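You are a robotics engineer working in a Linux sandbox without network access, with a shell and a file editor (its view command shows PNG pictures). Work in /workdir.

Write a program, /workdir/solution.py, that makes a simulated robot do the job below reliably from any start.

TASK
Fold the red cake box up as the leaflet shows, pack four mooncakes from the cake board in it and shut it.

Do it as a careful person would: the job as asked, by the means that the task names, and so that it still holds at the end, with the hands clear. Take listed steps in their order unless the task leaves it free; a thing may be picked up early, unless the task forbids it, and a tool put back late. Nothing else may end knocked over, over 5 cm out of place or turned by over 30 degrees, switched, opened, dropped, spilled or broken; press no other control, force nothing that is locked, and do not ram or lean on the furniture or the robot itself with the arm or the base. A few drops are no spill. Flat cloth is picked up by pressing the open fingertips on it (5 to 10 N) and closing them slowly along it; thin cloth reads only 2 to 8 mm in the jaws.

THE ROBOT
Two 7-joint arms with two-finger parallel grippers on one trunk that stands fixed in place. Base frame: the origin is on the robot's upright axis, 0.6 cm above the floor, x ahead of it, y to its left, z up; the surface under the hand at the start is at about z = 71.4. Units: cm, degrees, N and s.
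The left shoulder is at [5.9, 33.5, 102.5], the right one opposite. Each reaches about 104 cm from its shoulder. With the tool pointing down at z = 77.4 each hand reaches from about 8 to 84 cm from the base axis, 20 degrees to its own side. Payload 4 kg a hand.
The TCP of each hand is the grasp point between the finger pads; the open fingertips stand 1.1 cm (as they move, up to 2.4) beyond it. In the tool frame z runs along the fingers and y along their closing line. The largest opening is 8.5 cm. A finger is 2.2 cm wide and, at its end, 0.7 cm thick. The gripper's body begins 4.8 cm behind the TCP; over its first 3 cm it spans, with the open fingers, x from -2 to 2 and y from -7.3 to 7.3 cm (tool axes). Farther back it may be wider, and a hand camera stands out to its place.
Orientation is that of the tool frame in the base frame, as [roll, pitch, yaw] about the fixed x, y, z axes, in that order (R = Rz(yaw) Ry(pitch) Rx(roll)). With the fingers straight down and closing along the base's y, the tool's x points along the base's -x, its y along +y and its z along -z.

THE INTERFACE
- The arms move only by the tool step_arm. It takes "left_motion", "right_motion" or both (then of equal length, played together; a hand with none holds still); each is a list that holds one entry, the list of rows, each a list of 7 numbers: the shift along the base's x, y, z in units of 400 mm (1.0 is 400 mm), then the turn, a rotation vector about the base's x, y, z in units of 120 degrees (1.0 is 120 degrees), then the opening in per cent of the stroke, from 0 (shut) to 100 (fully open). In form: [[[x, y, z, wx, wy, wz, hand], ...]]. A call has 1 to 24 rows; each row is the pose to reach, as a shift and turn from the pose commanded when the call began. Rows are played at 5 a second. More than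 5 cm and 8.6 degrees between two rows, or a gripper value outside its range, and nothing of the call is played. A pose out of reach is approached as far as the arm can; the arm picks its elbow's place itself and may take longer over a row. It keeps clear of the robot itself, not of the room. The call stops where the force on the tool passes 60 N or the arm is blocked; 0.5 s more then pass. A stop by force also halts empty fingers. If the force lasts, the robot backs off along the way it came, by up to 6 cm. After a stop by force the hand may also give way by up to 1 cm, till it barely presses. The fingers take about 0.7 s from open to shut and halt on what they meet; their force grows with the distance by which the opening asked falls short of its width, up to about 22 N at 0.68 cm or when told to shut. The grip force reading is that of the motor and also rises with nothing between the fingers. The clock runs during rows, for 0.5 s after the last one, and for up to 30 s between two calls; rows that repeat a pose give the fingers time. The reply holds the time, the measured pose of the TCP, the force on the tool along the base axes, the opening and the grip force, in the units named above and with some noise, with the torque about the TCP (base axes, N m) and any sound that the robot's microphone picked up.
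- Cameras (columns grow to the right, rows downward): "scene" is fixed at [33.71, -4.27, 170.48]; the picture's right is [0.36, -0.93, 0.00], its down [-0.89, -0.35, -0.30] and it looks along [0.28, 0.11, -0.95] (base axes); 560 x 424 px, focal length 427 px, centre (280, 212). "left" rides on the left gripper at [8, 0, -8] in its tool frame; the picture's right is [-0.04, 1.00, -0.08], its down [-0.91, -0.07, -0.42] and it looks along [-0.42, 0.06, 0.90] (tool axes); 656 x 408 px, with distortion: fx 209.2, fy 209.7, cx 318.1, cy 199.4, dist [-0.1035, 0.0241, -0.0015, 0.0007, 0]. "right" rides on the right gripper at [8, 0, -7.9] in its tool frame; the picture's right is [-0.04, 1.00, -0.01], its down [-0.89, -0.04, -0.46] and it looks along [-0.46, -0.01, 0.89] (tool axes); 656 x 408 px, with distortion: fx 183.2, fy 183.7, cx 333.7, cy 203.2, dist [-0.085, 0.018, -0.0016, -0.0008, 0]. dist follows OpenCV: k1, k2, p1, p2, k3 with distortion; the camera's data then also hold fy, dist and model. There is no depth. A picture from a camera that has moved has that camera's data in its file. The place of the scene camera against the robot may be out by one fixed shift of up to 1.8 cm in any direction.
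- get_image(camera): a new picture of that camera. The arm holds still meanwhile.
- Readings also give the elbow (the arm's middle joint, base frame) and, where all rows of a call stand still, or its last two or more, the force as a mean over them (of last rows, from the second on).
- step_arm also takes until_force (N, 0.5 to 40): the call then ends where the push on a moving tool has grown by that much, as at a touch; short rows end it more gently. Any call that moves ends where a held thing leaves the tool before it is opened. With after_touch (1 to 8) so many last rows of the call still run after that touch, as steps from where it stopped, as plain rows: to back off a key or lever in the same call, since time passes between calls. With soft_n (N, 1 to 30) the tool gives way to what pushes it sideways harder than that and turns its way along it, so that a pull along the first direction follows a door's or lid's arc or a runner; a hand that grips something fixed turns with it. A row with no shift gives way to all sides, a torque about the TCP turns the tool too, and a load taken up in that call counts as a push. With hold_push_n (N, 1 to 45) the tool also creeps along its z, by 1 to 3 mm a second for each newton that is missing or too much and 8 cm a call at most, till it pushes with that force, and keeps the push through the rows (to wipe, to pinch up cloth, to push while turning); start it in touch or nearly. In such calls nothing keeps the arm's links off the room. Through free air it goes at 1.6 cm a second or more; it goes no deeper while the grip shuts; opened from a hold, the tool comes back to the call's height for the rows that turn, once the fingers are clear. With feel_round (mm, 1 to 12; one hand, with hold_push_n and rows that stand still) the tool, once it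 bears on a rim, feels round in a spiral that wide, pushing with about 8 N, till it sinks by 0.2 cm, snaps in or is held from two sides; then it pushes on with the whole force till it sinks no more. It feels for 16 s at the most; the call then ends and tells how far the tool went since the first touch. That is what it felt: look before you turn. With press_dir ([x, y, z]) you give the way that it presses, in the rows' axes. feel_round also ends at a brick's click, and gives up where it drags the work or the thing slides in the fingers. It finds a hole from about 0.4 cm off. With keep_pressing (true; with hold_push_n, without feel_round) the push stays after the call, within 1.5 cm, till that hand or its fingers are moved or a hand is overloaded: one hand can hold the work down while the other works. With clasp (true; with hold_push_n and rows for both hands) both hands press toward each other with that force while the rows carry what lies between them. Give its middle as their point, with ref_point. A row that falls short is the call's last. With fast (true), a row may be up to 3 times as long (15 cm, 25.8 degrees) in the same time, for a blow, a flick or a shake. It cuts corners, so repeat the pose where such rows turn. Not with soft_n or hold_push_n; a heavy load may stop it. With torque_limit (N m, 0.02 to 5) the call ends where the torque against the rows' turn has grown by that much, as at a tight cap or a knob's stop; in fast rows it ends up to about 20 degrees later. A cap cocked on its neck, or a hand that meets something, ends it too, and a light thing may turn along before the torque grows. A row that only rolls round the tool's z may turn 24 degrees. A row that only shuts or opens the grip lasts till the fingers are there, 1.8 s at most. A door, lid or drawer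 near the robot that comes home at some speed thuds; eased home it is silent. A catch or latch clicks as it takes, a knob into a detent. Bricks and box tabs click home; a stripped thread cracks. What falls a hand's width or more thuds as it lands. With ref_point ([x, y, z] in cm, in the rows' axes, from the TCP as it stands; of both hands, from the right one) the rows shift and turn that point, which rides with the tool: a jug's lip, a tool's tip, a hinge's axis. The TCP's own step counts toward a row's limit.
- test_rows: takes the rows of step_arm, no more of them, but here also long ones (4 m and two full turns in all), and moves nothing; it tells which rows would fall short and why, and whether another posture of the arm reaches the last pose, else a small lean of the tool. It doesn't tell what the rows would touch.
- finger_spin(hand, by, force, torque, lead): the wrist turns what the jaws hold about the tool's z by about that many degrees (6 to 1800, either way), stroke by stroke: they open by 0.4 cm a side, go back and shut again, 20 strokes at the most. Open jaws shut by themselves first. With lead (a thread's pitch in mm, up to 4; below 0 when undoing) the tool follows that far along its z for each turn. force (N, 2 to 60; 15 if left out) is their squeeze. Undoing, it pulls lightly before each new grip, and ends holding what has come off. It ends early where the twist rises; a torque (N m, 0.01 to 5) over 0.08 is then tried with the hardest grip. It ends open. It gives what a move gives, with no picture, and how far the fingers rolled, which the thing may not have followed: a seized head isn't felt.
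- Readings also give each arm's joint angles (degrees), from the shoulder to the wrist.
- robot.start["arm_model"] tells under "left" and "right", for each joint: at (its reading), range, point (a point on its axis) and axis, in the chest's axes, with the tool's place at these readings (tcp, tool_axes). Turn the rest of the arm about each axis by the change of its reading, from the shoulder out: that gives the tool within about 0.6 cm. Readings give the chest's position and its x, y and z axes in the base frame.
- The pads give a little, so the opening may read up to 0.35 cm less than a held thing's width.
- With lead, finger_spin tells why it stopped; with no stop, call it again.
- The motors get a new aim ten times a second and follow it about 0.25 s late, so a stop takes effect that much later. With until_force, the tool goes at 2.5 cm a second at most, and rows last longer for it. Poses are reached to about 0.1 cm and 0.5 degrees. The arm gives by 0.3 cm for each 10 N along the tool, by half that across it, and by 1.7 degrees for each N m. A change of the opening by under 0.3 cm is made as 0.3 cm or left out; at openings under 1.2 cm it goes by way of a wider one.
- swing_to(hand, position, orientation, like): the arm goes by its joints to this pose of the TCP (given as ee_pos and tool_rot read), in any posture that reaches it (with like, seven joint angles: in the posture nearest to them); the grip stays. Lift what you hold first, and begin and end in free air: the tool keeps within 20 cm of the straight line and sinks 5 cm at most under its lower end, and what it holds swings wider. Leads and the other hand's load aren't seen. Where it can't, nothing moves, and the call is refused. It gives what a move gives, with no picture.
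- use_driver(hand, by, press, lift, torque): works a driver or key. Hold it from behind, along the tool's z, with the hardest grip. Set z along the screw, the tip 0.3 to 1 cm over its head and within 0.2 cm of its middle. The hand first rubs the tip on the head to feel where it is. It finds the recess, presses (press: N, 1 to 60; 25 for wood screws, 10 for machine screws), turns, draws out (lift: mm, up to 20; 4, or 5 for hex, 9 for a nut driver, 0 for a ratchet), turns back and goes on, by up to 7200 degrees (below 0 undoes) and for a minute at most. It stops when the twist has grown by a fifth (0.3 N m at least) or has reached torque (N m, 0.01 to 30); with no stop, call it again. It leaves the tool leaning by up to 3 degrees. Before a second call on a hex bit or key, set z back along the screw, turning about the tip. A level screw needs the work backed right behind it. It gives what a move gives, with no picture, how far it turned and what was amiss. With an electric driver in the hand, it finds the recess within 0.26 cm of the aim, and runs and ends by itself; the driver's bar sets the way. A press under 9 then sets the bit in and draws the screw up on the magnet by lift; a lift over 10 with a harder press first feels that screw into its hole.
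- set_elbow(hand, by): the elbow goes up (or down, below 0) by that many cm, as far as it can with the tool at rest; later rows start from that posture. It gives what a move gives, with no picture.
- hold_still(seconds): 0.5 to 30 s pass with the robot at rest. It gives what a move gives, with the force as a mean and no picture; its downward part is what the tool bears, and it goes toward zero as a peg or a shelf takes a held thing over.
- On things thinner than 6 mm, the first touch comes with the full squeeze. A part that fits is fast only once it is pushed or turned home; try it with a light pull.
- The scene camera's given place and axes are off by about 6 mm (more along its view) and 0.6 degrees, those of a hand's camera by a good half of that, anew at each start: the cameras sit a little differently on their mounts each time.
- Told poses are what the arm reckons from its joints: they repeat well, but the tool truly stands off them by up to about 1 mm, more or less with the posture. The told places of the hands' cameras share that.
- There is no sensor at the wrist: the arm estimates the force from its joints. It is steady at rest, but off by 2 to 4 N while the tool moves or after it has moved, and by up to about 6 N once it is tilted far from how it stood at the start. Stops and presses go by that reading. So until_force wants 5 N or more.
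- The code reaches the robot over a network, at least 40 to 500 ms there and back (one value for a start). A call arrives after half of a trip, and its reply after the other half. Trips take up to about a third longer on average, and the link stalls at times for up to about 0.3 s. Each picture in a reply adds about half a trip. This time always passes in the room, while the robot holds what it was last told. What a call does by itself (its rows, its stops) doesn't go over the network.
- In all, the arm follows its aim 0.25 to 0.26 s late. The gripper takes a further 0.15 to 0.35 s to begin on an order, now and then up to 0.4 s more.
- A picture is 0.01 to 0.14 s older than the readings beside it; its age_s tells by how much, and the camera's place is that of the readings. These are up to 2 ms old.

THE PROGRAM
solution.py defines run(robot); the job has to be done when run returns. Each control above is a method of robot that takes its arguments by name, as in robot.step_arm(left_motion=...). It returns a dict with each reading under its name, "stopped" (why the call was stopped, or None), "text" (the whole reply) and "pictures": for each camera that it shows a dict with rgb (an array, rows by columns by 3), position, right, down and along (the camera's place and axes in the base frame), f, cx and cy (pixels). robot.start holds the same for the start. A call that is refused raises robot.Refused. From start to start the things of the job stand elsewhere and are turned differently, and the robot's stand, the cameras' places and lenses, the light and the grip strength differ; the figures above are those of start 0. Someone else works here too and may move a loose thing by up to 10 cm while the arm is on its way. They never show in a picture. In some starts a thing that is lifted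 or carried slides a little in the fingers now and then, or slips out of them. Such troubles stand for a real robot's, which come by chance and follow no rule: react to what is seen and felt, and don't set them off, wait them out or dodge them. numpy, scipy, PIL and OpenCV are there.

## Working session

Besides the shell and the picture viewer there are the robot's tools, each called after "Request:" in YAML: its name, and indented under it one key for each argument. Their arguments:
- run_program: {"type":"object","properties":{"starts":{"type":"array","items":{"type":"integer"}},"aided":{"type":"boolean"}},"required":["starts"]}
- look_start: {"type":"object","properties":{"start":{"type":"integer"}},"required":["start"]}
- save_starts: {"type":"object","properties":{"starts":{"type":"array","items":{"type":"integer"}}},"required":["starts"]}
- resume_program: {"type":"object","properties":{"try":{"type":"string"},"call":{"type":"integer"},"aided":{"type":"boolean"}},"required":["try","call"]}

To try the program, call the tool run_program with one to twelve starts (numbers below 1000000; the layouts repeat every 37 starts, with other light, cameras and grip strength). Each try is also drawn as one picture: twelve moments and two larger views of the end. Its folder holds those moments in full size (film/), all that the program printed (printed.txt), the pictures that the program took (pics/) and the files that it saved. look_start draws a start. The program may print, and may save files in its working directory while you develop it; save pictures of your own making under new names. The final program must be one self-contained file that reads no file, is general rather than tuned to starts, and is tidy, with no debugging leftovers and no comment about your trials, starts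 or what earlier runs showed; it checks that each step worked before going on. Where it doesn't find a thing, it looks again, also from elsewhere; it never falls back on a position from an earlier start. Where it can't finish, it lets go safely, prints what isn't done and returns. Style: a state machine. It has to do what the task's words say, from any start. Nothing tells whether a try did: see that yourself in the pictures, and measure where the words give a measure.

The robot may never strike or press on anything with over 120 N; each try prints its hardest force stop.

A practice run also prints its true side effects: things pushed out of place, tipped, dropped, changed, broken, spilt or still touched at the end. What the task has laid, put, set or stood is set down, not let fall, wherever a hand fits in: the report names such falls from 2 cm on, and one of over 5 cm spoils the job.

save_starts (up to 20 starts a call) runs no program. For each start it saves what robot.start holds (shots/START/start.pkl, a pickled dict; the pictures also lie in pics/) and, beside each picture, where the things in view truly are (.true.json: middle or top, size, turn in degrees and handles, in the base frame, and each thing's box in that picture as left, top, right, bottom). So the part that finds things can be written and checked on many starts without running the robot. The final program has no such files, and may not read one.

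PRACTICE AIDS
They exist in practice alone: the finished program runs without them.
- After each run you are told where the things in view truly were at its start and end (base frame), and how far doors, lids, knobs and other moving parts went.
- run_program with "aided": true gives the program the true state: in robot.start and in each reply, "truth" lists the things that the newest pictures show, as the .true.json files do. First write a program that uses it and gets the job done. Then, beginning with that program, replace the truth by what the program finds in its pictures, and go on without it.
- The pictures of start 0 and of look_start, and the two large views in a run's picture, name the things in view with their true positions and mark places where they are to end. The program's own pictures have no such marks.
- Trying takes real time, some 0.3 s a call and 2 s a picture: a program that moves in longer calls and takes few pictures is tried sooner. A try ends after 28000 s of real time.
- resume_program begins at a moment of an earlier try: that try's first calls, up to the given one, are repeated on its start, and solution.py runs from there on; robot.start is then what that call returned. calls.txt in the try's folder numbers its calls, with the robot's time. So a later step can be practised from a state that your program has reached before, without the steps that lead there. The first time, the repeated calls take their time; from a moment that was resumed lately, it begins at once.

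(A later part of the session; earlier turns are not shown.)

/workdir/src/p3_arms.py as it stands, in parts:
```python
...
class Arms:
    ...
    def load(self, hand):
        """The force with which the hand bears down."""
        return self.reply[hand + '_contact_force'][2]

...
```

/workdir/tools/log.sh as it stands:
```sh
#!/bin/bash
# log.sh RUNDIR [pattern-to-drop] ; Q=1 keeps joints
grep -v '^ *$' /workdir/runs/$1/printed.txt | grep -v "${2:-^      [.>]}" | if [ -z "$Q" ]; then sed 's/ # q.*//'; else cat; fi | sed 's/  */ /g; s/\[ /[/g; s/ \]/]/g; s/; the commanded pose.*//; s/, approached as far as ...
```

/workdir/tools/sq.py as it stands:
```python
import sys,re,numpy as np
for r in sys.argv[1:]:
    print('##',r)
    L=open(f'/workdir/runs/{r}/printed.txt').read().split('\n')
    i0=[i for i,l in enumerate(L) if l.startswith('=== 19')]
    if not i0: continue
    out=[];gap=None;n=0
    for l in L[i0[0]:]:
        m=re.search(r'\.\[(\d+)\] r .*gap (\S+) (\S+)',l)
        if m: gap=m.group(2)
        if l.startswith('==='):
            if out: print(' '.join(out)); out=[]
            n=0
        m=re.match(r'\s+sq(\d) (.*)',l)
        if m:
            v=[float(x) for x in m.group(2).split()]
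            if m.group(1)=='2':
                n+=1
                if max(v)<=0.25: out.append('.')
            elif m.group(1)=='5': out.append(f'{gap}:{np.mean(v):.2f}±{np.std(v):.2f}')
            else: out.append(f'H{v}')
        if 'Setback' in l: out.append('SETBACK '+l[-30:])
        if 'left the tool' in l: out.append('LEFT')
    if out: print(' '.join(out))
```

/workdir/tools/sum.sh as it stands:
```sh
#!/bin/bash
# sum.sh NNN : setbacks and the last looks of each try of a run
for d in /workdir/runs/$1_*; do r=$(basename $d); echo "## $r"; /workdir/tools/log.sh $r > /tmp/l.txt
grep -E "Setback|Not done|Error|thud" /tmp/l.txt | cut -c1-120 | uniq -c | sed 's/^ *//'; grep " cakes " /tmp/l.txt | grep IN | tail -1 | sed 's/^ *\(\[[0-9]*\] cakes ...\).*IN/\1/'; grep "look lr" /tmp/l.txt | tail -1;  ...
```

Request:
run_program:
  starts: [145,147,142,120,123,118,111,129]
  aided: true

```text
start 145: the program ran to its end; ended at 1214 s after 734 calls; force stops 0; side effects: none; picture: runs/095_start145/film.png
truly, at the start (base frame, cm): red cake box middle [54.5, 17.8, 72.5], turned -83.0 degrees; mooncake middle [73.0, -10.1, 75.0], turned 66.0 degrees; red cake box inside top [54.7, 17.9, 72.7], turned -83.0 degrees; mooncake middle [63.3, -17.0, 75.0], turned 175.0 degrees; mooncake middle [65.2, -5.2, 75.0], turned 88.0 degrees; mooncake middle [57.8, -8.7, 75.0], turned -15.0 degrees; red cake box left side middle [53.4, 27.6, 72.5], turned to 0.0 degrees (shut 90.0, open 0.0); red cake box left back ear middle [63.5, 28.8, 72.5], turned to 0.0 degrees (shut 90.0, open 0.0); red cake box back wall middle [64.8, 19.1, 72.5], turned to -0.0 degrees (shut 90.0, open 0.0); red cake box left front ear middle [42.9, 26.3, 72.5],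 turned to -0.0 degrees (shut 90.0, open 0.0); red cake box left lid wing middle [73.7, 29.1, 72.5], turned to 0.0 degrees (shut 90.0, open 0.0); red cake box front wall middle [44.3, 16.6, 72.5], turned to -0.0 degrees (shut 90.0, open 0.0); red cake box wall top middle [41.8, 16.3, 72.5], turned to -0.0 degrees (shut 90.0, open 0.0); red cake box lid middle [74.5, 20.3, 72.5], turned to 0.0 degrees (shut 90.0, open 0.0); red cake box right side middle [55.7, 8.1, 72.5], turned to 0.0 degrees (shut 90.0, open 0.0); red cake box inner wall middle [39.4, 16.0, 72.5], turned to 0.0 degrees (shut 90.0, open 0.0)
truly, at the end (base frame, cm): red cake box middle [46.0, 11.0, 72.5], turned -77.0 degrees; red cake box inside top [46.2, 11.0, 72.7], turned -77.0 degrees; red cake box left lid wing middle [44.8, 18.0, 75.1], turned to 95.2 degrees (shut 90.0, open 0.0); red cake box left side middle [44.3, 18.5, 74.7], turned to 89.9 degrees (shut 90.0, open 0.0); red cake box right side middle [47.7, 3.5, 74.7], turned to 89.1 degrees (shut 90.0, open 0.0); red cake box right lid wing middle [48.0, 4.1, 75.1], turned to 90.9 degrees (shut 90.0, open 0.0); red cake box wall top middle [38.3, 9.2, 76.8], turned to 89.0 degrees (shut 90.0, open 0.0); red cake box lid middle [46.7, 11.1, 76.8], turned to 92.9 degrees (shut 90.0, open 0.0); red cake box lid flap middle [39.1, 9.4, 75.0], turned to 86.5 degrees (shut 90.0, open 0.0); red cake box inner wall middle [38.7, 9.3, 74.7], turned to 90.0 degrees (shut 90.0, open 0.0); red cake box front wall middle [38.0, 9.2, 74.7], turned to 89.3 degrees (shut 90.0, open 0.0); red cake box back wall middle [54.1, 12.8, 74.7], turned to 87.3 degrees (shut 90.0, open 0.0); cake board middle [66.0, -10.4, 73.0], turned -141.0 degrees
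truly, parts that move: red cake box left side turns from 90 (shut) to 0 (open) degrees: 0 at the start, 0 to 152.8 on the way, 89.9 at the end; red cake box left back ear turns from 90 (shut) to 0 (open) degrees: 0 at the start, -52.2 to 160.4 on the way, 89.5 at the end; red cake box back wall turns from 90 (shut) to 0 (open) degrees: -0 at the start, -0.5 to 90.6 on the way, 87.3 at the end; red cake box left front ear turns from 90 (shut) to 0 (open) degrees: -0 at the start, -52.3 to 160.3 on the way, 89.5 at the end; red cake box left lid wing turns from 90 (shut) to 0 (open) degrees: 0 at the start, 0 to 160.6 on the way, 95.2 at the end; red cake box front wall turns from 90 (shut) to 0 (open) degrees: -0 at the start, -0 to 90.7 on the way, 89.3 at the end; red cake box wall top turns from 90 (shut) to 0 (open) degrees: -0 at the start, -0 to 92.8 on the way, 89 at the end; red cake box lid turns from 90 (shut) to 0 (open) degrees: 0 at the start, -1 to 92.9 on the way, 92.9 at the end

start 147: the program ran to its end; ended at 1306 s after 814 calls; force stops 0; side effects: none; picture: runs/095_start147/film.png
truly, at the start (base frame, cm): red cake box middle [62.0, 17.1, 71.7], turned -33.0 degrees; mooncake middle [87.9, -9.5, 74.0], turned 94.0 degrees; red cake box inside top [62.1, 17.3, 71.9], turned -33.0 degrees; mooncake middle [75.4, -10.5, 74.0], turned 77.0 degrees; mooncake middle [81.1, -3.1, 74.0], turned 70.0 degrees; mooncake middle [81.9, -19.2, 74.0], turned 166.0 degrees; red cake box left side middle [53.8, 22.5, 71.7], turned to 0.0 degrees (shut 90.0, open 0.0); red cake box left back ear middle [59.4, 31.1, 71.7], turned to 0.0 degrees (shut 90.0, open 0.0); red cake box back wall middle [67.6, 25.8, 71.7], turned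 to -0.0 degrees (shut 90.0, open 0.0); red cake box left front ear middle [48.0, 13.7, 71.7], turned to -0.0 degrees (shut 90.0, open 0.0); red cake box front wall middle [56.3, 8.5, 71.7], turned to -0.0 degrees (shut 90.0, open 0.0); red cake box wall top middle [54.9, 6.4, 71.7], turned to -0.0 degrees (shut 90.0, open 0.0); red cake box left lid wing middle [65.8, 39.0, 71.7], turned to 0.0 degrees (shut 90.0, open 0.0); red cake box right side middle [70.2, 11.7, 71.7], turned to 0.0 degrees (shut 90.0, open 0.0); red cake box inner wall middle [53.6, 4.4, 71.7], turned to 0.0 degrees (shut 90.0, open 0.0); red cake box lid middle [73.0, 33.9, 71.7], turned to 0.0 degrees (shut 90.0, open 0.0)
truly, at the end (base frame, cm): red cake box middle [61.2, 10.0, 71.7], turned -69.0 degrees; red cake box inside top [61.3, 10.0, 71.9], turned -69.0 degrees; red cake box left lid wing middle [59.0, 16.8, 74.4], turned to 92.4 degrees (shut 90.0, open 0.0); red cake box right side middle [63.9, 2.8, 73.9], turned to 89.1 degrees (shut 90.0, open 0.0); red cake box right lid wing middle [64.1, 3.4, 74.4], turned to 91.9 degrees (shut 90.0, open 0.0); red cake box left side middle [58.4, 17.1, 73.9], turned to 89.8 degrees (shut 90.0, open 0.0); red cake box wall top middle [53.8, 7.1, 76.1], turned to 87.2 degrees (shut 90.0, open 0.0); red cake box lid flap middle [54.6, 7.4, 74.4], turned to 86.6 degrees (shut 90.0, open 0.0); red cake box lid middle [61.8, 10.2, 76.1], turned to 92.8 degrees (shut 90.0, open 0.0); red cake box inner wall middle [54.2, 7.3, 74.0], turned to 91.9 degrees (shut 90.0, open 0.0); red cake box front wall middle [53.5, 7.0, 73.9], turned to 89.3 degrees (shut 90.0, open 0.0); red cake box back wall middle [68.9, 12.9, 73.9], turned to 87.0 degrees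 (shut 90.0, open 0.0); cake board middle [81.7, -11.1, 72.2], turned -38.0 degrees
truly, parts that move: red cake box left side turns from 90 (shut) to 0 (open) degrees: 0 at the start, 0 to 146.6 on the way, 89.8 at the end; red cake box left back ear turns from 90 (shut) to 0 (open) degrees: 0 at the start, -27.9 to 157.7 on the way, 89.3 at the end; red cake box back wall turns from 90 (shut) to 0 (open) degrees: -0 at the start, -0.3 to 90.6 on the way, 87 at the end; red cake box left front ear turns from 90 (shut) to 0 (open) degrees: -0 at the start, -27.9 to 159.1 on the way, 89.5 at the end; red cake box front wall turns from 90 (shut) to 0 (open) degrees: -0 at the start, -0 to 91 on the way, 89.3 at the end; red cake box wall top turns from 90 (shut) to 0 (open) degrees: -0 at the start, -0 to 89.5 on the way, 87.2 at the end; red cake box left lid wing turns from 90 (shut) to 0 (open) degrees: 0 at the start, 0 to 159.8 on the way, 92.4 at the end; red cake box right side turns from 90 (shut) to 0 (open) degrees: 0 at the start, 0 to 152.4 on the way, 89.1 at the end

start 142: the program ran to its end; ended at 1512 s after 827 calls; force stops 0; side effects: none; picture: runs/095_start142/film.png
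truly, at the start (base frame, cm): red cake box middle [64.0, 21.0, 72.0], turned 36.0 degrees; mooncake middle [87.4, -12.2, 74.5], turned 177.0 degrees; red cake box inside top [63.9, 21.2, 72.1], turned 36.0 degrees; mooncake middle [79.4, -4.5, 74.5], turned -68.0 degrees; mooncake middle [85.9, -6.2, 74.5], turned -21.0 degrees; mooncake middle [77.9, -15.9, 74.5], turned 171.0 degrees; red cake box back wall middle [57.9, 29.4, 72.0], turned to -0.0 degrees (shut 90.0, open 0.0); red cake box left back ear middle [50.1, 23.6, 72.0], turned to 0.0 degrees (shut 90.0, open 0.0); red cake box lid middle [52.2, 37.3, 72.0], turned to 0.0 degrees (shut 90.0, open 0.0); red cake box left lid wing middle [44.9, 32.4, 72.0], turned to 0.0 degrees (shut 90.0, open 0.0); red cake box right back ear middle [65.9, 35.1, 72.0], turned to 0.0 degrees (shut 90.0, open 0.0); red cake box left side middle [56.1, 15.3, 72.0], turned to 0.0 degrees (shut 90.0, open 0.0); red cake box right lid wing middle [59.2, 42.8, 72.0], turned to 0.0 degrees (shut 90.0, open 0.0); red cake box right side middle [72.0, 26.8, 72.0], turned to 0.0 degrees (shut 90.0, open 0.0); red cake box lid flap middle [46.7, 44.9, 72.0], turned to 0.0 degrees (shut 90.0, open 0.0); red cake box front wall middle [70.1, 12.7, 72.0], turned to -0.0 degrees (shut 90.0, open 0.0)
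truly, at the end (base frame, cm): red cake box middle [60.0, 9.8, 72.0], turned -69.0 degrees; red cake box inside top [60.2, 9.9, 72.1], turned -69.0 degrees; red cake box left lid wing middle [57.9, 16.6, 74.6], turned to 92.8 degrees (shut 90.0, open 0.0); red cake box right side middle [62.7, 2.6, 74.1], turned to 89.1 degrees (shut 90.0, open 0.0); red cake box right lid wing middle [62.9, 3.3, 74.6], turned to 92.6 degrees (shut 90.0, open 0.0); red cake box left side middle [57.3, 17.0, 74.1], turned to 89.7 degrees (shut 90.0, open 0.0); red cake box wall top middle [52.7, 7.0, 76.3], turned to 85.3 degrees (shut 90.0, open 0.0); red cake box lid middle [60.7, 10.0, 76.2], turned to 93.2 degrees (shut 90.0, open 0.0); red cake box lid flap middle [53.4, 7.3, 74.5], turned to 86.3 degrees (shut 90.0, open 0.0); red cake box inner wall middle [53.0, 7.1, 74.2], turned to 93.7 degrees (shut 90.0, open 0.0); red cake box front wall middle [52.4, 6.9, 74.1], turned to 89.3 degrees (shut 90.0, open 0.0); red cake box back wall middle [67.7, 12.7, 74.1], turned to 87.1 degrees (shut 90.0, open 0.0); cake board middle [83.8, -8.8, 72.4], turned 9.0 degrees; cake box leaflet middle [102.3, 38.8, 85.1], turned -60.0 degrees
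truly, parts that move: red cake box back wall turns from 90 (shut) to 0 (open) degrees: -0 at the start, -0.8 to 90.6 on the way, 87.1 at the end; red cake box left back ear turns from 90 (shut) to 0 (open) degrees: 0 at the start, -60.3 to 159.4 on the way, 89.3 at the end; red cake box lid turns from 90 (shut) to 0 (open) degrees: 0 at the start, -0.9 to 93.2 on the way, 93.2 at the end; red cake box left lid wing turns from 90 (shut) to 0 (open) degrees: 0 at the start, 0 to 159.9 on the way, 92.8 at the end; red cake box right back ear turns from 90 (shut) to 0 (open) degrees: 0 at the start, -28.6 to 159.1 on the way, 89.4 at the end; red cake box left side turns from 90 (shut) to 0 (open) degrees: 0 at the start, 0 to 155.1 on the way, 89.7 at the end; red cake box right lid wing turns from 90 (shut) to 0 (open) degrees: 0 at the start, 0 to 159.7 on the way, 92.6 at the end; red cake box right side turns from 90 (shut) to 0 (open) degrees: 0 at the start, 0 to 146.9 on the way, 89.1 at the end

start 120: the program ran to its end; ended at 1225 s after 681 calls; force stops 0; side effects: none; picture: runs/095_start120/film.png
truly, at the start (base frame, cm): red cake box middle [51.1, -4.5, 72.6], turned -134.0 degrees; mooncake middle [50.7, -37.5, 75.0], turned -145.0 degrees; red cake box inside top [51.2, -4.7, 72.8], turned -134.0 degrees; mooncake middle [52.2, -27.4, 75.0], turned 5.0 degrees; mooncake middle [43.9, -26.1, 75.0], turned -62.0 degrees; mooncake middle [41.1, -37.6, 75.0], turned -41.0 degrees; red cake box left side middle [57.9, 2.5, 72.6], turned to 0.0 degrees (shut 90.0, open 0.0); cake board middle [46.9, -32.8, 73.1], turned 159.0 degrees; red cake box left front ear middle [50.4, 9.8, 72.6], turned to -0.0 degrees (shut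 90.0, open 0.0); red cake box front wall middle [43.7, 2.7, 72.6], turned to -0.0 degrees (shut 90.0, open 0.0); red cake box left back ear middle [65.2, -4.7, 72.6], turned to 0.0 degrees (shut 90.0, open 0.0); red cake box back wall middle [58.4, -11.8, 72.6], turned to -0.0 degrees (shut 90.0, open 0.0); red cake box wall top middle [41.9, 4.4, 72.6], turned to -0.0 degrees (shut 90.0, open 0.0); red cake box right side middle [44.2, -11.5, 72.6], turned to 0.0 degrees (shut 90.0, open 0.0); red cake box inner wall middle [40.2, 6.2, 72.6], turned to 0.0 degrees (shut 90.0, open 0.0); red cake box right front ear middle [36.7, -4.1, 72.6], turned to -0.0 degrees (shut 90.0, open 0.0)
truly, at the end (base frame, cm): red cake box middle [50.0, 6.2, 72.6], turned -88.0 degrees; red cake box inside top [50.1, 6.2, 72.8], turned -88.0 degrees; red cake box left lid wing middle [50.2, 13.2, 75.4], turned to 95.6 degrees (shut 90.0, open 0.0); red cake box left side middle [49.7, 13.8, 74.8], turned to 89.8 degrees (shut 90.0, open 0.0); red cake box right lid wing middle [50.6, -1.0, 75.4], turned to 91.6 degrees (shut 90.0, open 0.0); red cake box right side middle [50.2, -1.5, 74.8], turned to 89.0 degrees (shut 90.0, open 0.0); red cake box right front ear middle [42.3, 0.9, 74.8], turned to 89.5 degrees (shut 90.0, open 0.0); red cake box lid middle [50.7, 6.2, 77.0], turned to 92.5 degrees (shut 90.0, open 0.0); red cake box wall top middle [42.1, 5.9, 77.0], turned to 85.6 degrees (shut 90.0, open 0.0); red cake box lid flap middle [43.0, 5.9, 75.4], turned to 86.9 degrees (shut 90.0, open 0.0); cake board middle [47.0, -32.8, 73.1], turned 159.0 degrees; red cake box inner wall middle [42.5, 5.9, 74.9], turned to 93.5 degrees (shut 90.0, open 0.0); red cake box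 front wall middle [41.8, 5.9, 74.8], turned to 89.3 degrees (shut 90.0, open 0.0); red cake box back wall middle [58.2, 6.5, 74.8], turned to 87.1 degrees (shut 90.0, open 0.0)
truly, parts that move: red cake box left side turns from 90 (shut) to 0 (open) degrees: 0 at the start, 0 to 151.2 on the way, 89.8 at the end; red cake box left front ear turns from 90 (shut) to 0 (open) degrees: -0 at the start, -46.4 to 158.4 on the way, 89.5 at the end; red cake box front wall turns from 90 (shut) to 0 (open) degrees: -0 at the start, -0 to 91 on the way, 89.3 at the end; red cake box left back ear turns from 90 (shut) to 0 (open) degrees: 0 at the start, -46.4 to 159.3 on the way, 89.4 at the end; red cake box back wall turns from 90 (shut) to 0 (open) degrees: -0 at the start, -1.1 to 90.6 on the way, 87.1 at the end; red cake box wall top turns from 90 (shut) to 0 (open) degrees: -0 at the start, -0 to 89.3 on the way, 85.6 at the end; red cake box right side turns from 90 (shut) to 0 (open) degrees: 0 at the start, 0 to 153.3 on the way, 89 at the end; red cake box inner wall turns from 90 (shut) to 0 (open) degrees: 0 at the start, 0 to 133 on the way, 93.5 at the end

start 123: the program ran to its end; ended at 1195 s after 624 calls; force stops 0; side effects: none; picture: runs/095_start123/film.png
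truly, at the start (base frame, cm): red cake box middle [57.6, 6.1, 72.7], turned -15.0 degrees; mooncake middle [47.4, -28.0, 75.0], turned -114.0 degrees; red cake box inside top [57.7, 6.3, 72.8], turned -15.0 degrees; mooncake middle [47.7, -18.0, 75.0], turned -52.0 degrees; mooncake middle [56.9, -23.0, 75.0], turned 100.0 degrees; mooncake middle [55.1, -30.3, 75.0], turned -92.0 degrees; cake board middle [52.7, -25.0, 73.1], turned -93.0 degrees; red cake box left side middle [48.1, 8.6, 72.7], turned to 0.0 degrees (shut 90.0, open 0.0); red cake box left back ear middle [50.8, 18.5, 72.7], turned to 0.0 degrees (shut 90.0, open 0.0); red cake box left front ear middle [45.5, -1.6, 72.7], turned to -0.0 degrees (shut 90.0, open 0.0); red cake box inner wall middle [53.8, -8.7, 72.7], turned to 0.0 degrees (shut 90.0, open 0.0); red cake box back wall middle [60.2, 16.1, 72.7], turned to -0.0 degrees (shut 90.0, open 0.0); red cake box wall top middle [54.4, -6.3, 72.7], turned to -0.0 degrees (shut 90.0, open 0.0); red cake box left lid wing middle [54.2, 28.1, 72.7], turned to 0.0 degrees (shut 90.0, open 0.0); red cake box front wall middle [55.0, -3.9, 72.7], turned to -0.0 degrees (shut 90.0, open 0.0); red cake box right front ear middle [64.5, -6.5, 72.7], turned to -0.0 degrees (shut 90.0, open 0.0)
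truly, at the end (base frame, cm): red cake box middle [47.2, 8.5, 72.7], turned -88.0 degrees; red cake box inside top [47.4, 8.5, 72.8], turned -88.0 degrees; red cake box right lid wing middle [47.8, 1.3, 75.3], turned to 92.4 degrees (shut 90.0, open 0.0); red cake box right side middle [47.5, 0.8, 74.9], turned to 89.1 degrees (shut 90.0, open 0.0); red cake box left lid wing middle [47.4, 15.6, 75.3], turned to 92.4 degrees (shut 90.0, open 0.0); red cake box left side middle [47.0, 16.1, 74.9], turned to 90.0 degrees (shut 90.0, open 0.0); cake board middle [52.7, -25.0, 73.1], turned -93.0 degrees; red cake box lid middle [47.9, 8.5, 77.0], turned to 92.4 degrees (shut 90.0, open 0.0); red cake box wall top middle [39.4, 8.2, 77.0], turned to 89.1 degrees (shut 90.0, open 0.0); red cake box lid flap middle [40.2, 8.2, 75.2], turned to 87.3 degrees (shut 90.0, open 0.0); red cake box inner wall middle [39.7, 8.2, 74.9], turned to 90.0 degrees (shut 90.0, open 0.0); red cake box front wall middle [39.0, 8.2, 74.9], turned to 89.3 degrees (shut 90.0, open 0.0); red cake box back wall middle [55.5, 8.7, 74.9], turned to 87.8 degrees (shut 90.0, open 0.0)
truly, parts that move: red cake box left side turns from 90 (shut) to 0 (open) degrees: 0 at the start, 0 to 153.5 on the way, 90 at the end; red cake box left back ear turns from 90 (shut) to 0 (open) degrees: 0 at the start, -54.9 to 161.1 on the way, 89.5 at the end; red cake box left front ear turns from 90 (shut) to 0 (open) degrees: -0 at the start, -54.9 to 160.9 on the way, 89.5 at the end; red cake box inner wall turns from 90 (shut) to 0 (open) degrees: 0 at the start, 0 to 107.8 on the way, 90 at the end; red cake box back wall turns from 90 (shut) to 0 (open) degrees: -0 at the start, -0.5 to 90.6 on the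 way, 87.8 at the end; red cake box wall top turns from 90 (shut) to 0 (open) degrees: -0 at the start, -0 to 96.3 on the way, 89.1 at the end; red cake box left lid wing turns from 90 (shut) to 0 (open) degrees: 0 at the start, 0 to 159.8 on the way, 92.4 at the end; red cake box front wall turns from 90 (shut) to 0 (open) degrees: -0 at the start, -0 to 90.7 on the way, 89.3 at the end

start 118: the program ran to its end; ended at 1419 s after 747 calls; force stops 0; side effects: none; picture: runs/095_start118/film.png
truly, at the start (base frame, cm): red cake box middle [48.9, 19.5, 72.7], turned -5.0 degrees; mooncake middle [52.8, -11.1, 75.1], turned 100.0 degrees; red cake box inside top [48.9, 19.7, 72.9], turned -5.0 degrees; mooncake middle [60.9, -19.3, 75.1], turned -23.0 degrees; mooncake middle [63.9, -12.2, 75.1], turned 154.0 degrees; mooncake middle [58.8, -7.9, 75.1], turned 157.0 degrees; cake board middle [60.0, -11.8, 73.2], turned 144.0 degrees; red cake box back wall middle [49.9, 29.8, 72.7], turned to -0.0 degrees (shut 90.0, open 0.0); red cake box left side middle [39.2, 20.4, 72.7], turned to 0.0 degrees (shut 90.0, open 0.0); red cake box left back ear middle [40.1, 30.6, 72.7], turned to 0.0 degrees (shut 90.0, open 0.0); red cake box right side middle [58.7, 18.6, 72.7], turned to 0.0 degrees (shut 90.0, open 0.0); red cake box right back ear middle [59.6, 28.8, 72.7], turned to 0.0 degrees (shut 90.0, open 0.0); red cake box front wall middle [48.0, 9.2, 72.7], turned to -0.0 degrees (shut 90.0, open 0.0); red cake box lid middle [50.8, 39.5, 72.7], turned to 0.0 degrees (shut 90.0, open 0.0); red cake box inner wall middle [47.5, 4.3, 72.7], turned to 0.0 degrees (shut 90.0, open 0.0); red cake box wall top middle [47.7, 6.7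, 72.7], turned to -0.0 degrees (shut 90.0, open 0.0)
truly, at the end (base frame, cm): red cake box middle [45.9, 11.9, 72.7], turned -76.0 degrees; red cake box inside top [46.0, 11.9, 72.9], turned -76.0 degrees; red cake box left lid wing middle [44.6, 18.9, 75.3], turned to 93.2 degrees (shut 90.0, open 0.0); red cake box left side middle [44.1, 19.3, 74.9], turned to 89.9 degrees (shut 90.0, open 0.0); red cake box right side middle [47.7, 4.4, 74.9], turned to 89.2 degrees (shut 90.0, open 0.0); red cake box right lid wing middle [48.0, 5.0, 75.3], turned to 91.0 degrees (shut 90.0, open 0.0); cake board middle [60.0, -11.8, 73.2], turned 144.0 degrees; red cake box wall top middle [38.2, 10.0, 77.1], turned to 87.4 degrees (shut 90.0, open 0.0); red cake box lid middle [46.5, 12.0, 76.9], turned to 93.4 degrees (shut 90.0, open 0.0); red cake box lid flap middle [39.0, 10.2, 75.1], turned to 86.1 degrees (shut 90.0, open 0.0); red cake box inner wall middle [38.6, 10.1, 74.9], turned to 91.7 degrees (shut 90.0, open 0.0); red cake box front wall middle [37.9, 9.9, 74.9], turned to 89.3 degrees (shut 90.0, open 0.0); red cake box back wall middle [53.9, 13.8, 74.9], turned to 87.4 degrees (shut 90.0, open 0.0)
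truly, parts that move: red cake box back wall turns from 90 (shut) to 0 (open) degrees: -0 at the start, -0.4 to 90.6 on the way, 87.4 at the end; red cake box left side turns from 90 (shut) to 0 (open) degrees: 0 at the start, 0 to 150.2 on the way, 89.9 at the end; red cake box left back ear turns from 90 (shut) to 0 (open) degrees: 0 at the start, -42.8 to 158.3 on the way, 89.4 at the end; red cake box right side turns from 90 (shut) to 0 (open) degrees: 0 at the start, 0 to 152.7 on the way, 89.2 at the end; red cake box right back ear turns from 90 (shut) to 0 (open) degrees: 0 at the start, -52.1 to 159.6 on the way, 89.3 at the end; red cake box front wall turns from 90 (shut) to 0 (open) degrees: -0 at the start, -0 to 90.7 on the way, 89.3 at the end; red cake box lid turns from 90 (shut) to 0 (open) degrees: 0 at the start, -1 to 93.4 on the way, 93.4 at the end; red cake box inner wall turns from 90 (shut) to 0 (open) degrees: 0 at the start, 0 to 131.9 on the way, 91.7 at the end

start 111: the program ran to its end; ended at 1084 s after 645 calls; force stops 0; side effects: none; picture: runs/095_start111/film.png
truly, at the start (base frame, cm): red cake box middle [52.4, 16.9, 71.5], turned -54.0 degrees; mooncake middle [59.0, -17.3, 73.9], turned -100.0 degrees; red cake box inside top [52.5, 17.1, 71.7], turned -54.0 degrees; mooncake middle [55.5, -10.9, 73.9], turned 81.0 degrees; mooncake middle [64.3, -9.5, 73.9], turned 150.0 degrees; mooncake middle [59.3, -4.7, 73.9], turned 117.0 degrees; red cake box left side middle [46.6, 24.9, 71.5], turned to 0.0 degrees (shut 90.0, open 0.0); cake board middle [60.3, -9.6, 72.0], turned 130.0 degrees; red cake box left back ear middle [54.9, 30.9, 71.5], turned to 0.0 degrees (shut 90.0, open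 0.0); red cake box left front ear middle [38.1, 18.6, 71.5], turned to -0.0 degrees (shut 90.0, open 0.0); red cake box back wall middle [60.7, 23.0, 71.5], turned to -0.0 degrees (shut 90.0, open 0.0); red cake box front wall middle [44.0, 10.9, 71.5], turned to -0.0 degrees (shut 90.0, open 0.0); red cake box wall top middle [42.0, 9.4, 71.5], turned to -0.0 degrees (shut 90.0, open 0.0); red cake box right side middle [58.2, 9.0, 71.5], turned to 0.0 degrees (shut 90.0, open 0.0); red cake box inner wall middle [40.0, 7.9, 71.5], turned to 0.0 degrees (shut 90.0, open 0.0); red cake box left lid wing middle [63.6, 36.1, 71.5], turned to 0.0 degrees (shut 90.0, open 0.0)
truly, at the end (base frame, cm): red cake box middle [46.1, 11.9, 71.5], turned -77.0 degrees; red cake box inside top [46.3, 11.9, 71.7], turned -77.0 degrees; red cake box left lid wing middle [44.9, 18.9, 74.2], turned to 92.5 degrees (shut 90.0, open 0.0); red cake box left side middle [44.4, 19.3, 73.7], turned to 89.7 degrees (shut 90.0, open 0.0); red cake box right side middle [47.8, 4.4, 73.7], turned to 89.1 degrees (shut 90.0, open 0.0); red cake box right lid wing middle [48.1, 5.0, 74.2], turned to 92.1 degrees (shut 90.0, open 0.0); cake board middle [60.3, -9.6, 72.0], turned 130.0 degrees; red cake box wall top middle [38.5, 10.1, 75.9], turned to 86.6 degrees (shut 90.0, open 0.0); red cake box lid middle [46.7, 12.0, 75.8], turned to 92.2 degrees (shut 90.0, open 0.0); red cake box lid flap middle [39.2, 10.3, 74.0], turned to 87.5 degrees (shut 90.0, open 0.0); red cake box inner wall middle [38.8, 10.2, 73.8], turned to 92.4 degrees (shut 90.0, open 0.0); red cake box front wall middle [38.1, 10.0, 73.7], turned to 89.3 degrees (shut 90.0, open 0.0); red cake box back wall middle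 [54.1, 13.7, 73.7], turned to 88.2 degrees (shut 90.0, open 0.0)
truly, parts that move: red cake box left side turns from 90 (shut) to 0 (open) degrees: 0 at the start, 0 to 150.6 on the way, 89.7 at the end; red cake box left back ear turns from 90 (shut) to 0 (open) degrees: 0 at the start, -44.2 to 160 on the way, 89.5 at the end; red cake box left front ear turns from 90 (shut) to 0 (open) degrees: -0 at the start, -44.2 to 157.4 on the way, 89.5 at the end; red cake box back wall turns from 90 (shut) to 0 (open) degrees: -0 at the start, -0.6 to 90.6 on the way, 88.2 at the end; red cake box front wall turns from 90 (shut) to 0 (open) degrees: -0 at the start, -0 to 90.7 on the way, 89.3 at the end; red cake box wall top turns from 90 (shut) to 0 (open) degrees: -0 at the start, -0 to 90.5 on the way, 86.6 at the end; red cake box right side turns from 90 (shut) to 0 (open) degrees: 0 at the start, 0 to 155.2 on the way, 89.1 at the end; red cake box inner wall turns from 90 (shut) to 0 (open) degrees: 0 at the start, 0 to 131 on the way, 92.4 at the end

start 129: the program ran to its end; ended at 1209 s after 709 calls; force stops 0; side effects: none; picture: runs/095_start129/film.png
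truly, at the start (base frame, cm): red cake box middle [55.1, 5.9, 72.1], turned -116.0 degrees; mooncake middle [64.8, -29.5, 74.4], turned -26.0 degrees; red cake box inside top [55.2, 5.8, 72.3], turned -116.0 degrees; mooncake middle [53.8, -31.3, 74.4], turned 52.0 degrees; mooncake middle [61.1, -22.9, 74.4], turned 24.0 degrees; mooncake middle [51.8, -24.7, 74.4], turned 12.0 degrees; red cake box left side middle [59.5, 14.6, 72.1], turned to 0.0 degrees (shut 90.0, open 0.0); red cake box front wall middle [45.8, 10.5, 72.1], turned to -0.0 degrees (shut 90.0, open 0.0); red cake box left front ear middle [50.0, 19.3, 72.1], turned to -0.0 degrees (shut 90.0, open 0.0); red cake box wall top middle [43.6, 11.6, 72.1], turned to -0.0 degrees (shut 90.0, open 0.0); red cake box inner wall middle [41.4, 12.7, 72.1], turned to 0.0 degrees (shut 90.0, open 0.0); cake board middle [58.1, -27.1, 72.6], turned 9.0 degrees; red cake box right side middle [50.7, -2.9, 72.1], turned to 0.0 degrees (shut 90.0, open 0.0); red cake box back wall middle [64.3, 1.3, 72.1], turned to -0.0 degrees (shut 90.0, open 0.0); red cake box right front ear middle [41.3, 1.8, 72.1], turned to -0.0 degrees (shut 90.0, open 0.0); red cake box left back ear middle [68.6, 10.0, 72.1], turned to 0.0 degrees (shut 90.0, open 0.0)
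truly, at the end (base frame, cm): red cake box middle [52.9, 3.6, 72.1], turned -79.0 degrees; red cake box inside top [53.1, 3.6, 72.3], turned -79.0 degrees; red cake box left lid wing middle [52.0, 10.6, 74.8], turned to 92.2 degrees (shut 90.0, open 0.0); red cake box left side middle [51.5, 11.1, 74.3], turned to 89.4 degrees (shut 90.0, open 0.0); red cake box right side middle [54.4, -4.0, 74.3], turned to 89.1 degrees (shut 90.0, open 0.0); red cake box right lid wing middle [54.8, -3.4, 74.8], turned to 91.7 degrees (shut 90.0, open 0.0); cake board middle [58.1, -27.1, 72.6], turned 9.0 degrees; red cake box wall top middle [45.2, 2.0, 76.5], turned to 87.8 degrees (shut 90.0, open 0.0); red cake box lid middle [53.6, 3.7, 76.4], turned to 93.1 degrees (shut 90.0, open 0.0); red cake box lid flap middle [46.1, 2.2, 74.7], turned to 86.3 degrees (shut 90.0, open 0.0); red cake box inner wall middle [45.6, 2.1, 74.3], turned to 91.3 degrees (shut 90.0, open 0.0); red cake box front wall middle [44.9, 2.0, 74.3], turned to 89.3 degrees (shut 90.0, open 0.0); red cake box back wall middle [61.1, 5.1, 74.3], turned to 87.1 degrees (shut 90.0, open 0.0)
truly, parts that move: red cake box left side turns from 90 (shut) to 0 (open) degrees: 0 at the start, 0 to 150.6 on the way, 89.4 at the end; red cake box front wall turns from 90 (shut) to 0 (open) degrees: -0 at the start, -0 to 90.6 on the way, 89.3 at the end; red cake box left front ear turns from 90 (shut) to 0 (open) degrees: -0 at the start, -44.3 to 157.9 on the way, 89.5 at the end; red cake box wall top turns from 90 (shut) to 0 (open) degrees: -0 at the start, -0 to 91.9 on the way, 87.8 at the end; red cake box inner wall turns from 90 (shut) to 0 (open) degrees: 0 at the start, 0 to 133.3 on the way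, 91.3 at the end; red cake box right side turns from 90 (shut) to 0 (open) degrees: 0 at the start, 0 to 152.1 on the way, 89.1 at the end; red cake box back wall turns from 90 (shut) to 0 (open) degrees: -0 at the start, -0.3 to 90.6 on the way, 87.1 at the end; red cake box right front ear turns from 90 (shut) to 0 (open) degrees: -0 at the start, -50.1 to 159.3 on the way, 89.5 at the end
```

```bash
cd /workdir; W=300 tools/sum.sh 095; for d in runs/095_*; do grep '!!' $d/printed.txt | grep -v "heard\|left the tool\|as was asked" | cut -c1-170; done; python3 tools/sq.py $(cd runs; ls -d 095_*) | sed 's/\. /./g; s/±....//g'
```

```text
## 095_start111
[618] cakes 4/4 [-3.1 3.4 1.7] [3.4 3.3 1.7] [-3. -3. 1.7] [3.3 -3.1 1.7]
 [645] look lr [46.1 12. -76.8] err [-0.11 -0.02] 0.3 ag [0.86 0.93] ba=86/nan li=93/92 fl=90/nan 
## 095_start118
[720] cakes 4/4 [-3.2 3.4 1.7] [3.3 3.5 1.7] [-3.1 -3. 1.7] [3.2 -3. 1.7]
 [747] look lr [45.9 11.9 -76.] err [0. -0.01] 0.4 ag [0.95 0.97] ba=84/nan li=95/93 fl=90/nan 
## 095_start120
1 Setback at "fold the left wing in": the left wing is not folded in
[654] cakes 4/4 [-3.2 3.5 1.6] [3.3 3.5 1.6] [-3.2 -2.9 1.6] [3.3 -2.9 1.6]
 [681] look lr [49.7 6.2 -87.9] err [0. -0.22] 0.2 ag [0.97 0.85] ba=84/nan li=95/92 fl=90/nan LW=87/96 RW=83/92 
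## 095_start123
[597] cakes 4/4 [-3.2 3.5 1.5] [3.4 3.4 1.5] [-3.1 -2.9 1.5] [3.3 -3. 1.5]
 [624] look lr [47.2 8.7 -88.1] err [-0.19 -0.] 0.0 ag [0.96 0.94] ba=85/nan li=94/92 fl=90/nan RW=83/92 
## 095_start129
1 Setback at "shut the lid": the lid is not shut
[648] cakes 4/4 [-3.2 3.5 1.7] [3.3 3.4 1.7] [-3.2 -3. 1.7] [3.3 -3.1 1.7]
 [709] look lr [53.1 3.5 -79.2] err [0.06 0.19] -0.1 ag [0.85 0.95] ba=86/nan li=94/93 fl=90/nan 
## 095_start142
1 Setback at "pack the cakes": the cake is not between the fingers
[800] cakes 4/4 [-3.1 3.4 1.7] [3.5 3.2 1.7] [-3.2 -2.9 1.7] [3.3 -3. 1.7]
 [827] look lr [60. 9.8 -68.7] err [0.01 0.01] 0.6 ag [0.99 0.96] ba=84/nan li=95/93 fl=90/86 
## 095_start145
1 Setback at "fold the left wing in": the left wing is not folded in
[705] cakes 4/4 [-3.3 3.6 1.7] [3.2 3.6 1.7] [-3.3 -2.8 1.7] [3.1 -2.7 1.7]
 [734] look lr [45.9 11.1 -76.9] err [-0.13 -0.02] 0.3 ag [1. 0.99] ba=83/nan li=96/93 fl=90/nan 
## 095_start147
[787] cakes 4/4 [-3.1 3.5 1.6] [3.3 3.6 1.6] [-3. -3.1 1.6] [3.3 -2.9 1.6]
 [814] look lr [61.2 9.9 -68.9] err [0.04 0.02] 0.1 ag [0.94 0.97] ba=84/nan li=95/93 fl=90/87 
## 095_start111
...........5.2:0.76 H[0.6] H[0.6]
............5.16:1.38 H[1.2] H[1.5]
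..........5.2:0.28 .5.16:2.12 H[2.2] H[2.2]
............5.16:0.12 .5.12:1.56 H[0.8] H[1.0]
## 095_start118
5.31:0.04 ....5.12:0.24 ....4.93:0.18 ...4.8:0.08 4.8:0.80 H[0.4] H[0.9]
........5.04:0.06 .4.96:0.12 4.83:0.30 .4.8:2.68 H[2.8] H[2.0]
...5.28:0.02 .5.2:0.04 5.12:0.10 .5.09:0.12 ..4.88:0.04 4.88:0.52 4.83:0.86 H[1.5] H[0.6]
......5.12:0.20 5.09:0.22 .5.04:0.30 ..4.88:0.30 4.88:0.30 4.83:2.18 H[2.2] H[2.7]
## 095_start120
.............4.8:1.16 H[1.0] H[0.8]
5.36:0.06 ...........4.8:0.18 .4.76:1.84 H[1.9] H[1.5]
..........4.89:0.22 .4.84:0.48 4.8:2.14 H[1.7] H[1.8]
..........4.89:0.18 .4.8:1.60 H[1.4] H[1.4]
## 095_start123
...............5.12:0.86 H[1.2] H[0.6]
............5.08:0.88 H[0.3, 0.7] H[0.4]
............5.08:0.86 H[0.6] H[0.8]
..........5.12:0.82 H[0.8] H[0.0, 0.6]
## 095_start129
.........5.0:0.04 ...4.79:0.38 4.79:0.36 H[0.1, 0.2, 0.1, 0.1, 0.1, 0.1, 0.1, 0.0] 4.72:1.62 H[1.1] H[1.3]
.......5.04:0.06 5.0:0.12 4.93:0.06 ..4.79:0.94 H[0.1, 0.3, 0.4] H[1.1]
5.29:0.06 ............4.79:0.96 H[1.0] H[0.8]
.......5.0:0.06 5.0:0.02 .4.97:0.02 ..4.79:1.28 H[1.5] H[1.4]
SETBACK  the lid": the lid is not shut
## 095_start142
...............4.75:1.04 H[0.8] H[1.4]
5.33:0.22 5.36:0.28 5.36:0.20 .5.24:0.28 5.17:0.42 5.17:0.80 H[0.0, 0.1, 0.1, 0.0, 0.0, 0.0, 0.0, 0.2] ..5.08:0.56 H[0.1, 0.0, 0.0, 0.1, 0.0, 0.0, 0.0, 0.0] 4.97:1.46 H[0.8] H[0.0, 0.0, 0.0, 0.0, 0.0, 0.1, 0.1, 0.2] SETBACK ake is not between the fingers
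.............4.81:0.46 4.81:0.54 H[0.2, 0.4] H[0.5]
...............4.81:0.50 4.75:0.84 H[1.0] H[0.8]
...............4.81:0.34 4.81:0.36 H[0.3, 0.6] H[0.3, 0.4]
## 095_start145
................4.68:0.58 4.64:0.56 H[0.5] H[0.6]
...............4.72:0.50 4.64:0.64 H[0.5] H[0.5]
................4.68:0.70 H[0.5] H[0.5]
..............4.76:0.46 .4.68:0.58 H[0.0, 0.5] H[0.5]
## 095_start147
.5.28:0.10 ..............4.67:0.26 4.67:0.52 4.65:1.86 H[1.6] H[2.0]
.5.28:0.10 ..5.15:0.10 5.12:0.12 .5.05:0.18 4.95:0.08 .4.88:0.08 ..4.8:0.12 ..4.65:0.74 H[0.8] H[0.3, 1.0]
..5.28:0.14 .5.12:0.24 5.12:0.16 ...4.95:0.08 ........4.6:0.78 H[0.4] H[0.8]
5.28:0.20 .5.2:0.08 5.15:0.24 5.2:0.08 .5.08:0.06 .4.95:0.08 ......4.75:0.06 .4.65:0.76 H[1.0] H[0.3, 1.0]
```

```bash
cd /workdir && f(){ n=$(grep -n "Setback at" runs/$1/printed.txt | head -1 | cut -d: -f1); sed -n "$((n-$2)),$((n+$3))p" runs/$1/printed.txt | grep -v "sq[258]" | sed 's/ # q.*//; s/  */ /g; s/\[ /[/g; s/ \]/]/g' | cut -c1-170; }; echo 145; f 095_start145 13 6; echo 120; f 095_start120 12 0; echo 129; f 095_start129 24 8;  python3 -c "
import json
for s in (31,36):
  for c in ('scene','right','left'):
    import glob
    for p in glob.glob(f'shots/{s}/pics/*{c}.true.json'):
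        t=json.load(open(p)); t=t.get('things',t) if isinstance(t,dict) else t
        print(s,[ (q['centre'],q['yaw']) for q in t if q['name']=='cake board'])
    break"
```

```text
145
=== 15 fold the left wing in (after call 297)
 .[298] r [19.9 1.9 17.] give [-0.07 0.03 0.01] gap 0.0 54.5 F [-1 -1 2]
 .[299] l [-15.1 20.6 8.3] give [0.06 0.05 -0.11] gap 0.0 54.4 F [0 -4 1]
 [300] look r [46.3 28.2 -98.4] err [-0.13 -0.21] -0.6 ag [0.87] 
 .[301] l [-9.4 20.5 0.7] give [-0.02 -0.02 -0.13] gap 0.0 54.3 F [1 -4 2]
 .[302] r [-0.1 16. 10.2] give [-0.07 0.09 0.07] gap 0.0 55.0 F [-1 -1 3]
 .[304] r [-0.3 20.2 0.3] give [-0.32 0.05 1.78] gap 0.0 54.8 F [4 -9 21]
 .[305] l [-6.1 20.8 0.8] give [-0.22 0.22 0.67] gap 0.0 57.5 F [-4 -4 8]
 .[307] l [-15.5 20.6 8.6] give [0.05 0.02 -0.05] gap 0.0 55.2 F [1 -2 0]
 .[308] r [-0. 15.9 15.2] give [-0.03 0.02 0.05] gap 0.0 53.8 F [-1 -1 3]
 .[309] l [-19.7 -3.7 16.9] give [-0. 0.05 -0.07] gap 0.0 54.6 F [2 1 0]
 .[310] r [19.9 2. 17.] give [-0.06 0.07 0.01] gap 0.0 54.5 F [0 -2 1]
 [312] look lr [46.1 27.8 -96.] err [0.01 -0.08] 0.1 ag [0.94 0.68 0.94 0.68] ba=29/nan LW=63/nan 
Setback at "fold the left wing in": the left wing is not folded in
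 .[313] l [-20.1 -2.8 25.3] give [0.02 0.02 -0.09] gap 0.0 54.5 F [0 -1 -1]
 .[314] r [19.6 1.6 25.6] give [-0.07 0.01 0.08] gap 0.0 54.3 F [0 -2 2]
 .[315] l [-19.7 -3.1 16.8] give [0.05 0.02 -0.16] gap 0.0 55.0 F [1 -1 0]
 .[316] r [20. 1.3 17.] give [-0.01 0.06 0.03] gap 0.0 54.3 F [-2 0 3]
 [318] look lr [46.1 27.8 -96.5] err [-0.02 -0.08] -0.4 ag [0.93 0.91] ba=28/nan LW=86/nan 
=== 15 fold the left wing in (after call 318)
120
 .[286] r [19.9 -1.7 17.] give [-0.07 0.04 0.02] gap 0.0 65.7 F [-1 0 0]
 .[287] l [-15.1 20.5 8.4] give [0.06 -0.03 0.03] gap 0.0 65.5 F [0 0 -2]
 [288] look r [49.9 6.2 -88.1] err [-0.05 -0.31] 0.3 ag [0.92] 
 .[289] l [-9.4 20.4 0.8] give [0.02 -0.06 -0.03] gap 0.0 65.0 F [-1 1 -2]
 .[290] r [-0.1 16. 10.2] give [-0.1 0.1 0.] gap 0.0 65.3 F [-1 0 3]
 .[292] r [-0.3 20.3 0.3] give [-0.3 0.14 1.78] gap 0.0 65.2 F [2 -8 25]
 .[293] l [-6. 20.8 0.8] give [-0.11 0.07 0.64] gap 0.0 71.7 F [-6 0 4]
 .[295] l [-15.5 20.6 8.7] give [0.04 -0.04 0.04] gap 0.0 65.3 F [1 -1 -2]
 .[296] r [-0. 15.9 15.2] give [-0.05 0.02 0.04] gap 0.0 64.8 F [-1 1 1]
 .[297] l [-20. -0.3 17.] give [0.04 -0.06 0.02] gap 0.0 64.5 F [-2 0 -1]
 .[298] r [19.9 -1.7 17.1] give [-0.02 0.02 0.05] gap 0.0 64.8 F [-1 1 0]
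 [300] look lr [49.8 5.9 -86.8] err [0. -0.21] -0.1 ag [0.9 0.83] ba=30/nan LW=62/93 
Setback at "fold the left wing in": the left wing is not folded in
129
 [654] look l [52.8 3.4 -83.5] err [0.1 0.01] 0.2 ag [0.87] 
 .[655] l [-11.2 23.4 1.8] give [0.15 -0.08 -0.14] gap 0.0 69.2 F [-1 3 3]
 .[656] l [-11.4 23.6 2.] give [-0.05 0.04 0.1] gap 0.0 69.4 F [-2 4 1]
 .[657] l [-3.4 9.3 10.3] give [-0.03 0.01 0.08] gap 8.53 0.0 F [0 6 3]
 .[658] l [-3.4 5.8 6.3] give [-0.05 0.03 0.03] gap 8.53 0.0 F [-2 6 3]
 .[659] r [-1.9 -10.8 6.1] give [-0.02 -0.05 -0.01] gap 0.0 63.5 F [-1 1 -1]
 .[660] r [-3. -10.5 10.2] give [-0. -0.05 -0.01] gap 0.0 63.6 F [0 0 -1]
 .[661] r [-3. -8. 7.6] give [0.02 -0.2 -0.09] gap 0.0 76.3 F [-1 -3 0]
 .[662] l [-3.5 5.8 6.5] give [-0.09 0.16 0.42] gap 8.57 0.8 F [-1 10 8]
 .[662] r [-3. -7.2 6.6] give [0.01 -0.2 -0.22] gap 0.0 76.9 F [-1 -3 0]
 .[663] l [-3.5 5.7 6.2] give [-0.13 0.26 0.48] gap 8.57 2.0 F [-2 8 9]
 .[663] r [-2.9 -7.1 5.7] give [0.09 -0.21 -0.23] gap 0.0 76.8 F [1 -6 0]
 .[664] l [-3.4 5.4 5.8] give [-0.07 0.16 0.43] gap 8.57 1.4 F [-1 7 10]
 .[664] r [-2.9 -7.5 4.8] give [0.04 -0.26 -0.23] gap 0.0 76.7 F [-1 -2 1]
 .[665] l [-3.4 5.2 5.4] give [-0.03 0.13 0.39] gap 8.17 0.9 F [-2 6 8]
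 .[666] r [-1.9 -13.2 8.5] give [-0.01 -0.03 0.04] gap 0.0 63.4 F [-1 0 0]
 .[667] l [-3.4 5. 4.7] give [-0.06 0.04 0.07] gap 8.14 0.2 F [-2 6 1]
 .[668] l [-3.4 4.9 7.7] give [-0.06 -0.02 0.04] gap 8.14 0.1 F [-1 5 4]
 .[669] l [-3.4 4.9 14.7] give [-0.06 0. 0.1] gap 8.14 0.1 F [-2 4 1]
 .[670] r [-1.9 -13.2 10.9] give [-0. -0.04 0.03] gap 0.0 63.4 F [0 0 0]
 .[671] r [-1.9 -13.2 12.] give [0.01 -0.07 0.01] gap 0.0 63.0 F [0 0 -1]
 .[673] l [-20. 1.1 17.] give [-0.05 0.04 0.02] gap 0.0 69.1 F [0 3 1]
 .[674] r [19.8 -3. 17.1] give [-0.01 -0.03 0.13] gap 0.0 63.3 F [-1 1 0]
 [676] look lr [53. 3.4 -79.1] err [0.06 0.17] -0.4 ag [0.93 0.85] ba=85/nan li=94/93 fl=46/nan 
Setback at "shut the lid": the lid is not shut
 .[677] l [-20.1 2.9 25.6] give [-0.05 0.01 0.04] gap 0.0 69.3 F [0 1 1]
 .[678] r [19.3 -4.7 25.6] give [-0.01 -0.02 0.03] gap 0.0 64.0 F [0 1 -1]
 .[679] l [-19.9 2.9 17.] give [-0.06 0.06 0.03] gap 0.0 69.8 F [-1 2 -1]
 .[680] r [19.5 -4.4 17.] give [-0.02 0.01 -0.] gap 0.0 63.4 F [-1 1 1]
 [682] look lr [53. 3.4 -79.1] err [0.08 0.16] -0.4 ag [0.87 0.95] ba=85/nan li=94/93 fl=90/nan 
=== 20 shut the lid (after call 682)
 .[683] l [-19.9 2.9 17.] give [-0.09 0.08 0.03] gap 0.0 68.5 F [-1 2 -1]
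 .[684] r [-1.9 -8.9 11.6] give [0.08 0.07 -0.04] gap 0.0 63.5 F [0 0 -1]
31 []
36 [([81.7, -11.1, 72.2], -38.0)]
```

```bash
cd /workdir && grep -n "def search_folds" -A22 src/p1_vision.py; cat tools/ov.py; ls tools; nproc
```

```text
123:def search_folds(views, box, ranges):
124-    """Try the fold angles in ranges (crease -> angles); keep those that best cover the red."""
125-    def merit(angles):
126-        surprise = sum(abs(angle - box[name]) for name, angle in zip(ranges, angles))
127-        guess = box.changed(zip(ranges, angles))
128-        return sum((view.silhouette(guess) * view.score).sum() for view in views) - 2 * surprise
129-
130-    return box.changed(zip(ranges, max(itertools.product(*ranges.values()), key=merit)))
131-
132-
133-def refine(views, box, doubts, mount=None, spans=(14, 8, 4, 3)):
134-    """Fit the values named in doubts (name -> how far off it may be) to the red edges.
135-
136-    With a mount given, the camera's mount is fitted too. Gives the box and the mount.
137-    """
138-    prior = vec(*(box[name] for name in doubts))
139-    sigma = vec(*doubts.values())
140-    if mount is not None:
141-        prior, sigma = np.r_[prior, mount], np.r_[sigma, np.full(6, 0.5)]
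142-
143-    def unpack(offsets):
144-        values = prior + offsets * sigma
145-        if mount is not None:
# ov.py RUN n [n...] : overlay of the fitted model for the looks at these calls
import sys,pickle,glob,json; sys.path.insert(0,'/workdir/tools')
from cam import loadpic
exec(''.join(open(f).read() for f in sorted(glob.glob('/workdir/src/p[0-8]_*.py'))))
np.set_printoptions(precision=2,suppress=True,linewidth=200)
def looks(run):
    L=pickle.load(open(f'/workdir/runs/{run}/looks.pkl','rb')); F={}
    for f in sorted(glob.glob(f'/workdir/runs/{run}/pics/*.png')):
        F.setdefault(tuple(np.round(json.load(open(f[:-3]+'json'))['position'],2)),[]).append(f)
    for l in L:
        l['files']=[]
        for h,n,p in l['pics']:
            k=min(F,key=lambda k:np.abs(np.array(k)-p).sum()); l['files'].append((h,F[k].pop(0) if len(F[k])>1 else F[k][0]))
    return L
def views(l):
    vs=[]
    for h,f in l['files']:
        v=View(loadpic(f),l['mounts'][h]); v.set_red_level(l['levels'][h]); vs.append(v)
    return vs
def overlay(v,box):
    im=np.clip(v.rgb[:,:,::-1]*1.25,0,255).astype(np.uint8).copy()
    e=(v.score>0)^ndimage.binary_erosion(v.score>0); im[e]=(255,255,0); im[v.score==0]=im[v.score==0]//2+(60,0,0)
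    for p in v.outline(box)[1]: cv2.circle(im,tuple(np.round(p).astype(int)),1,(0,255,0),-1)
    return im
def mont(ims,cols=3,sc=.75):
    while len(ims)%cols: ims.append(ims[0]*0)
    cv2.imwrite('/workdir/v/a.png',cv2.resize(np.vstack([np.hstack(ims[i:i+cols]) for i in range(0,len(ims),cols)]),None,fx=sc,fy=sc,interpolation=cv2.INTER_AREA))
if __name__=='__main__':
    ims=[]
    for a in sys.argv[1:]:
        if '_' in a: L=looks(a); continue
        for l in L:
            if l['n']==int(a): ims+=[overlay(v,Box(**l['fit'])) for v in views(l)]
    mont(ims,min(3,len(ims)) if len(ims)!=4 else 2)
board.py
cam.py
grips.py
jumps.py
last.sh
log.sh
maps.py
mont.py
orthoall.py
ov.py
peek.sh
polls.py
polls2.py
sq.py
sub.py
sum.sh
t_blank.py
t_cake.py
t_loose.py
t_map.py
t_plan.py
truth.py
2
```

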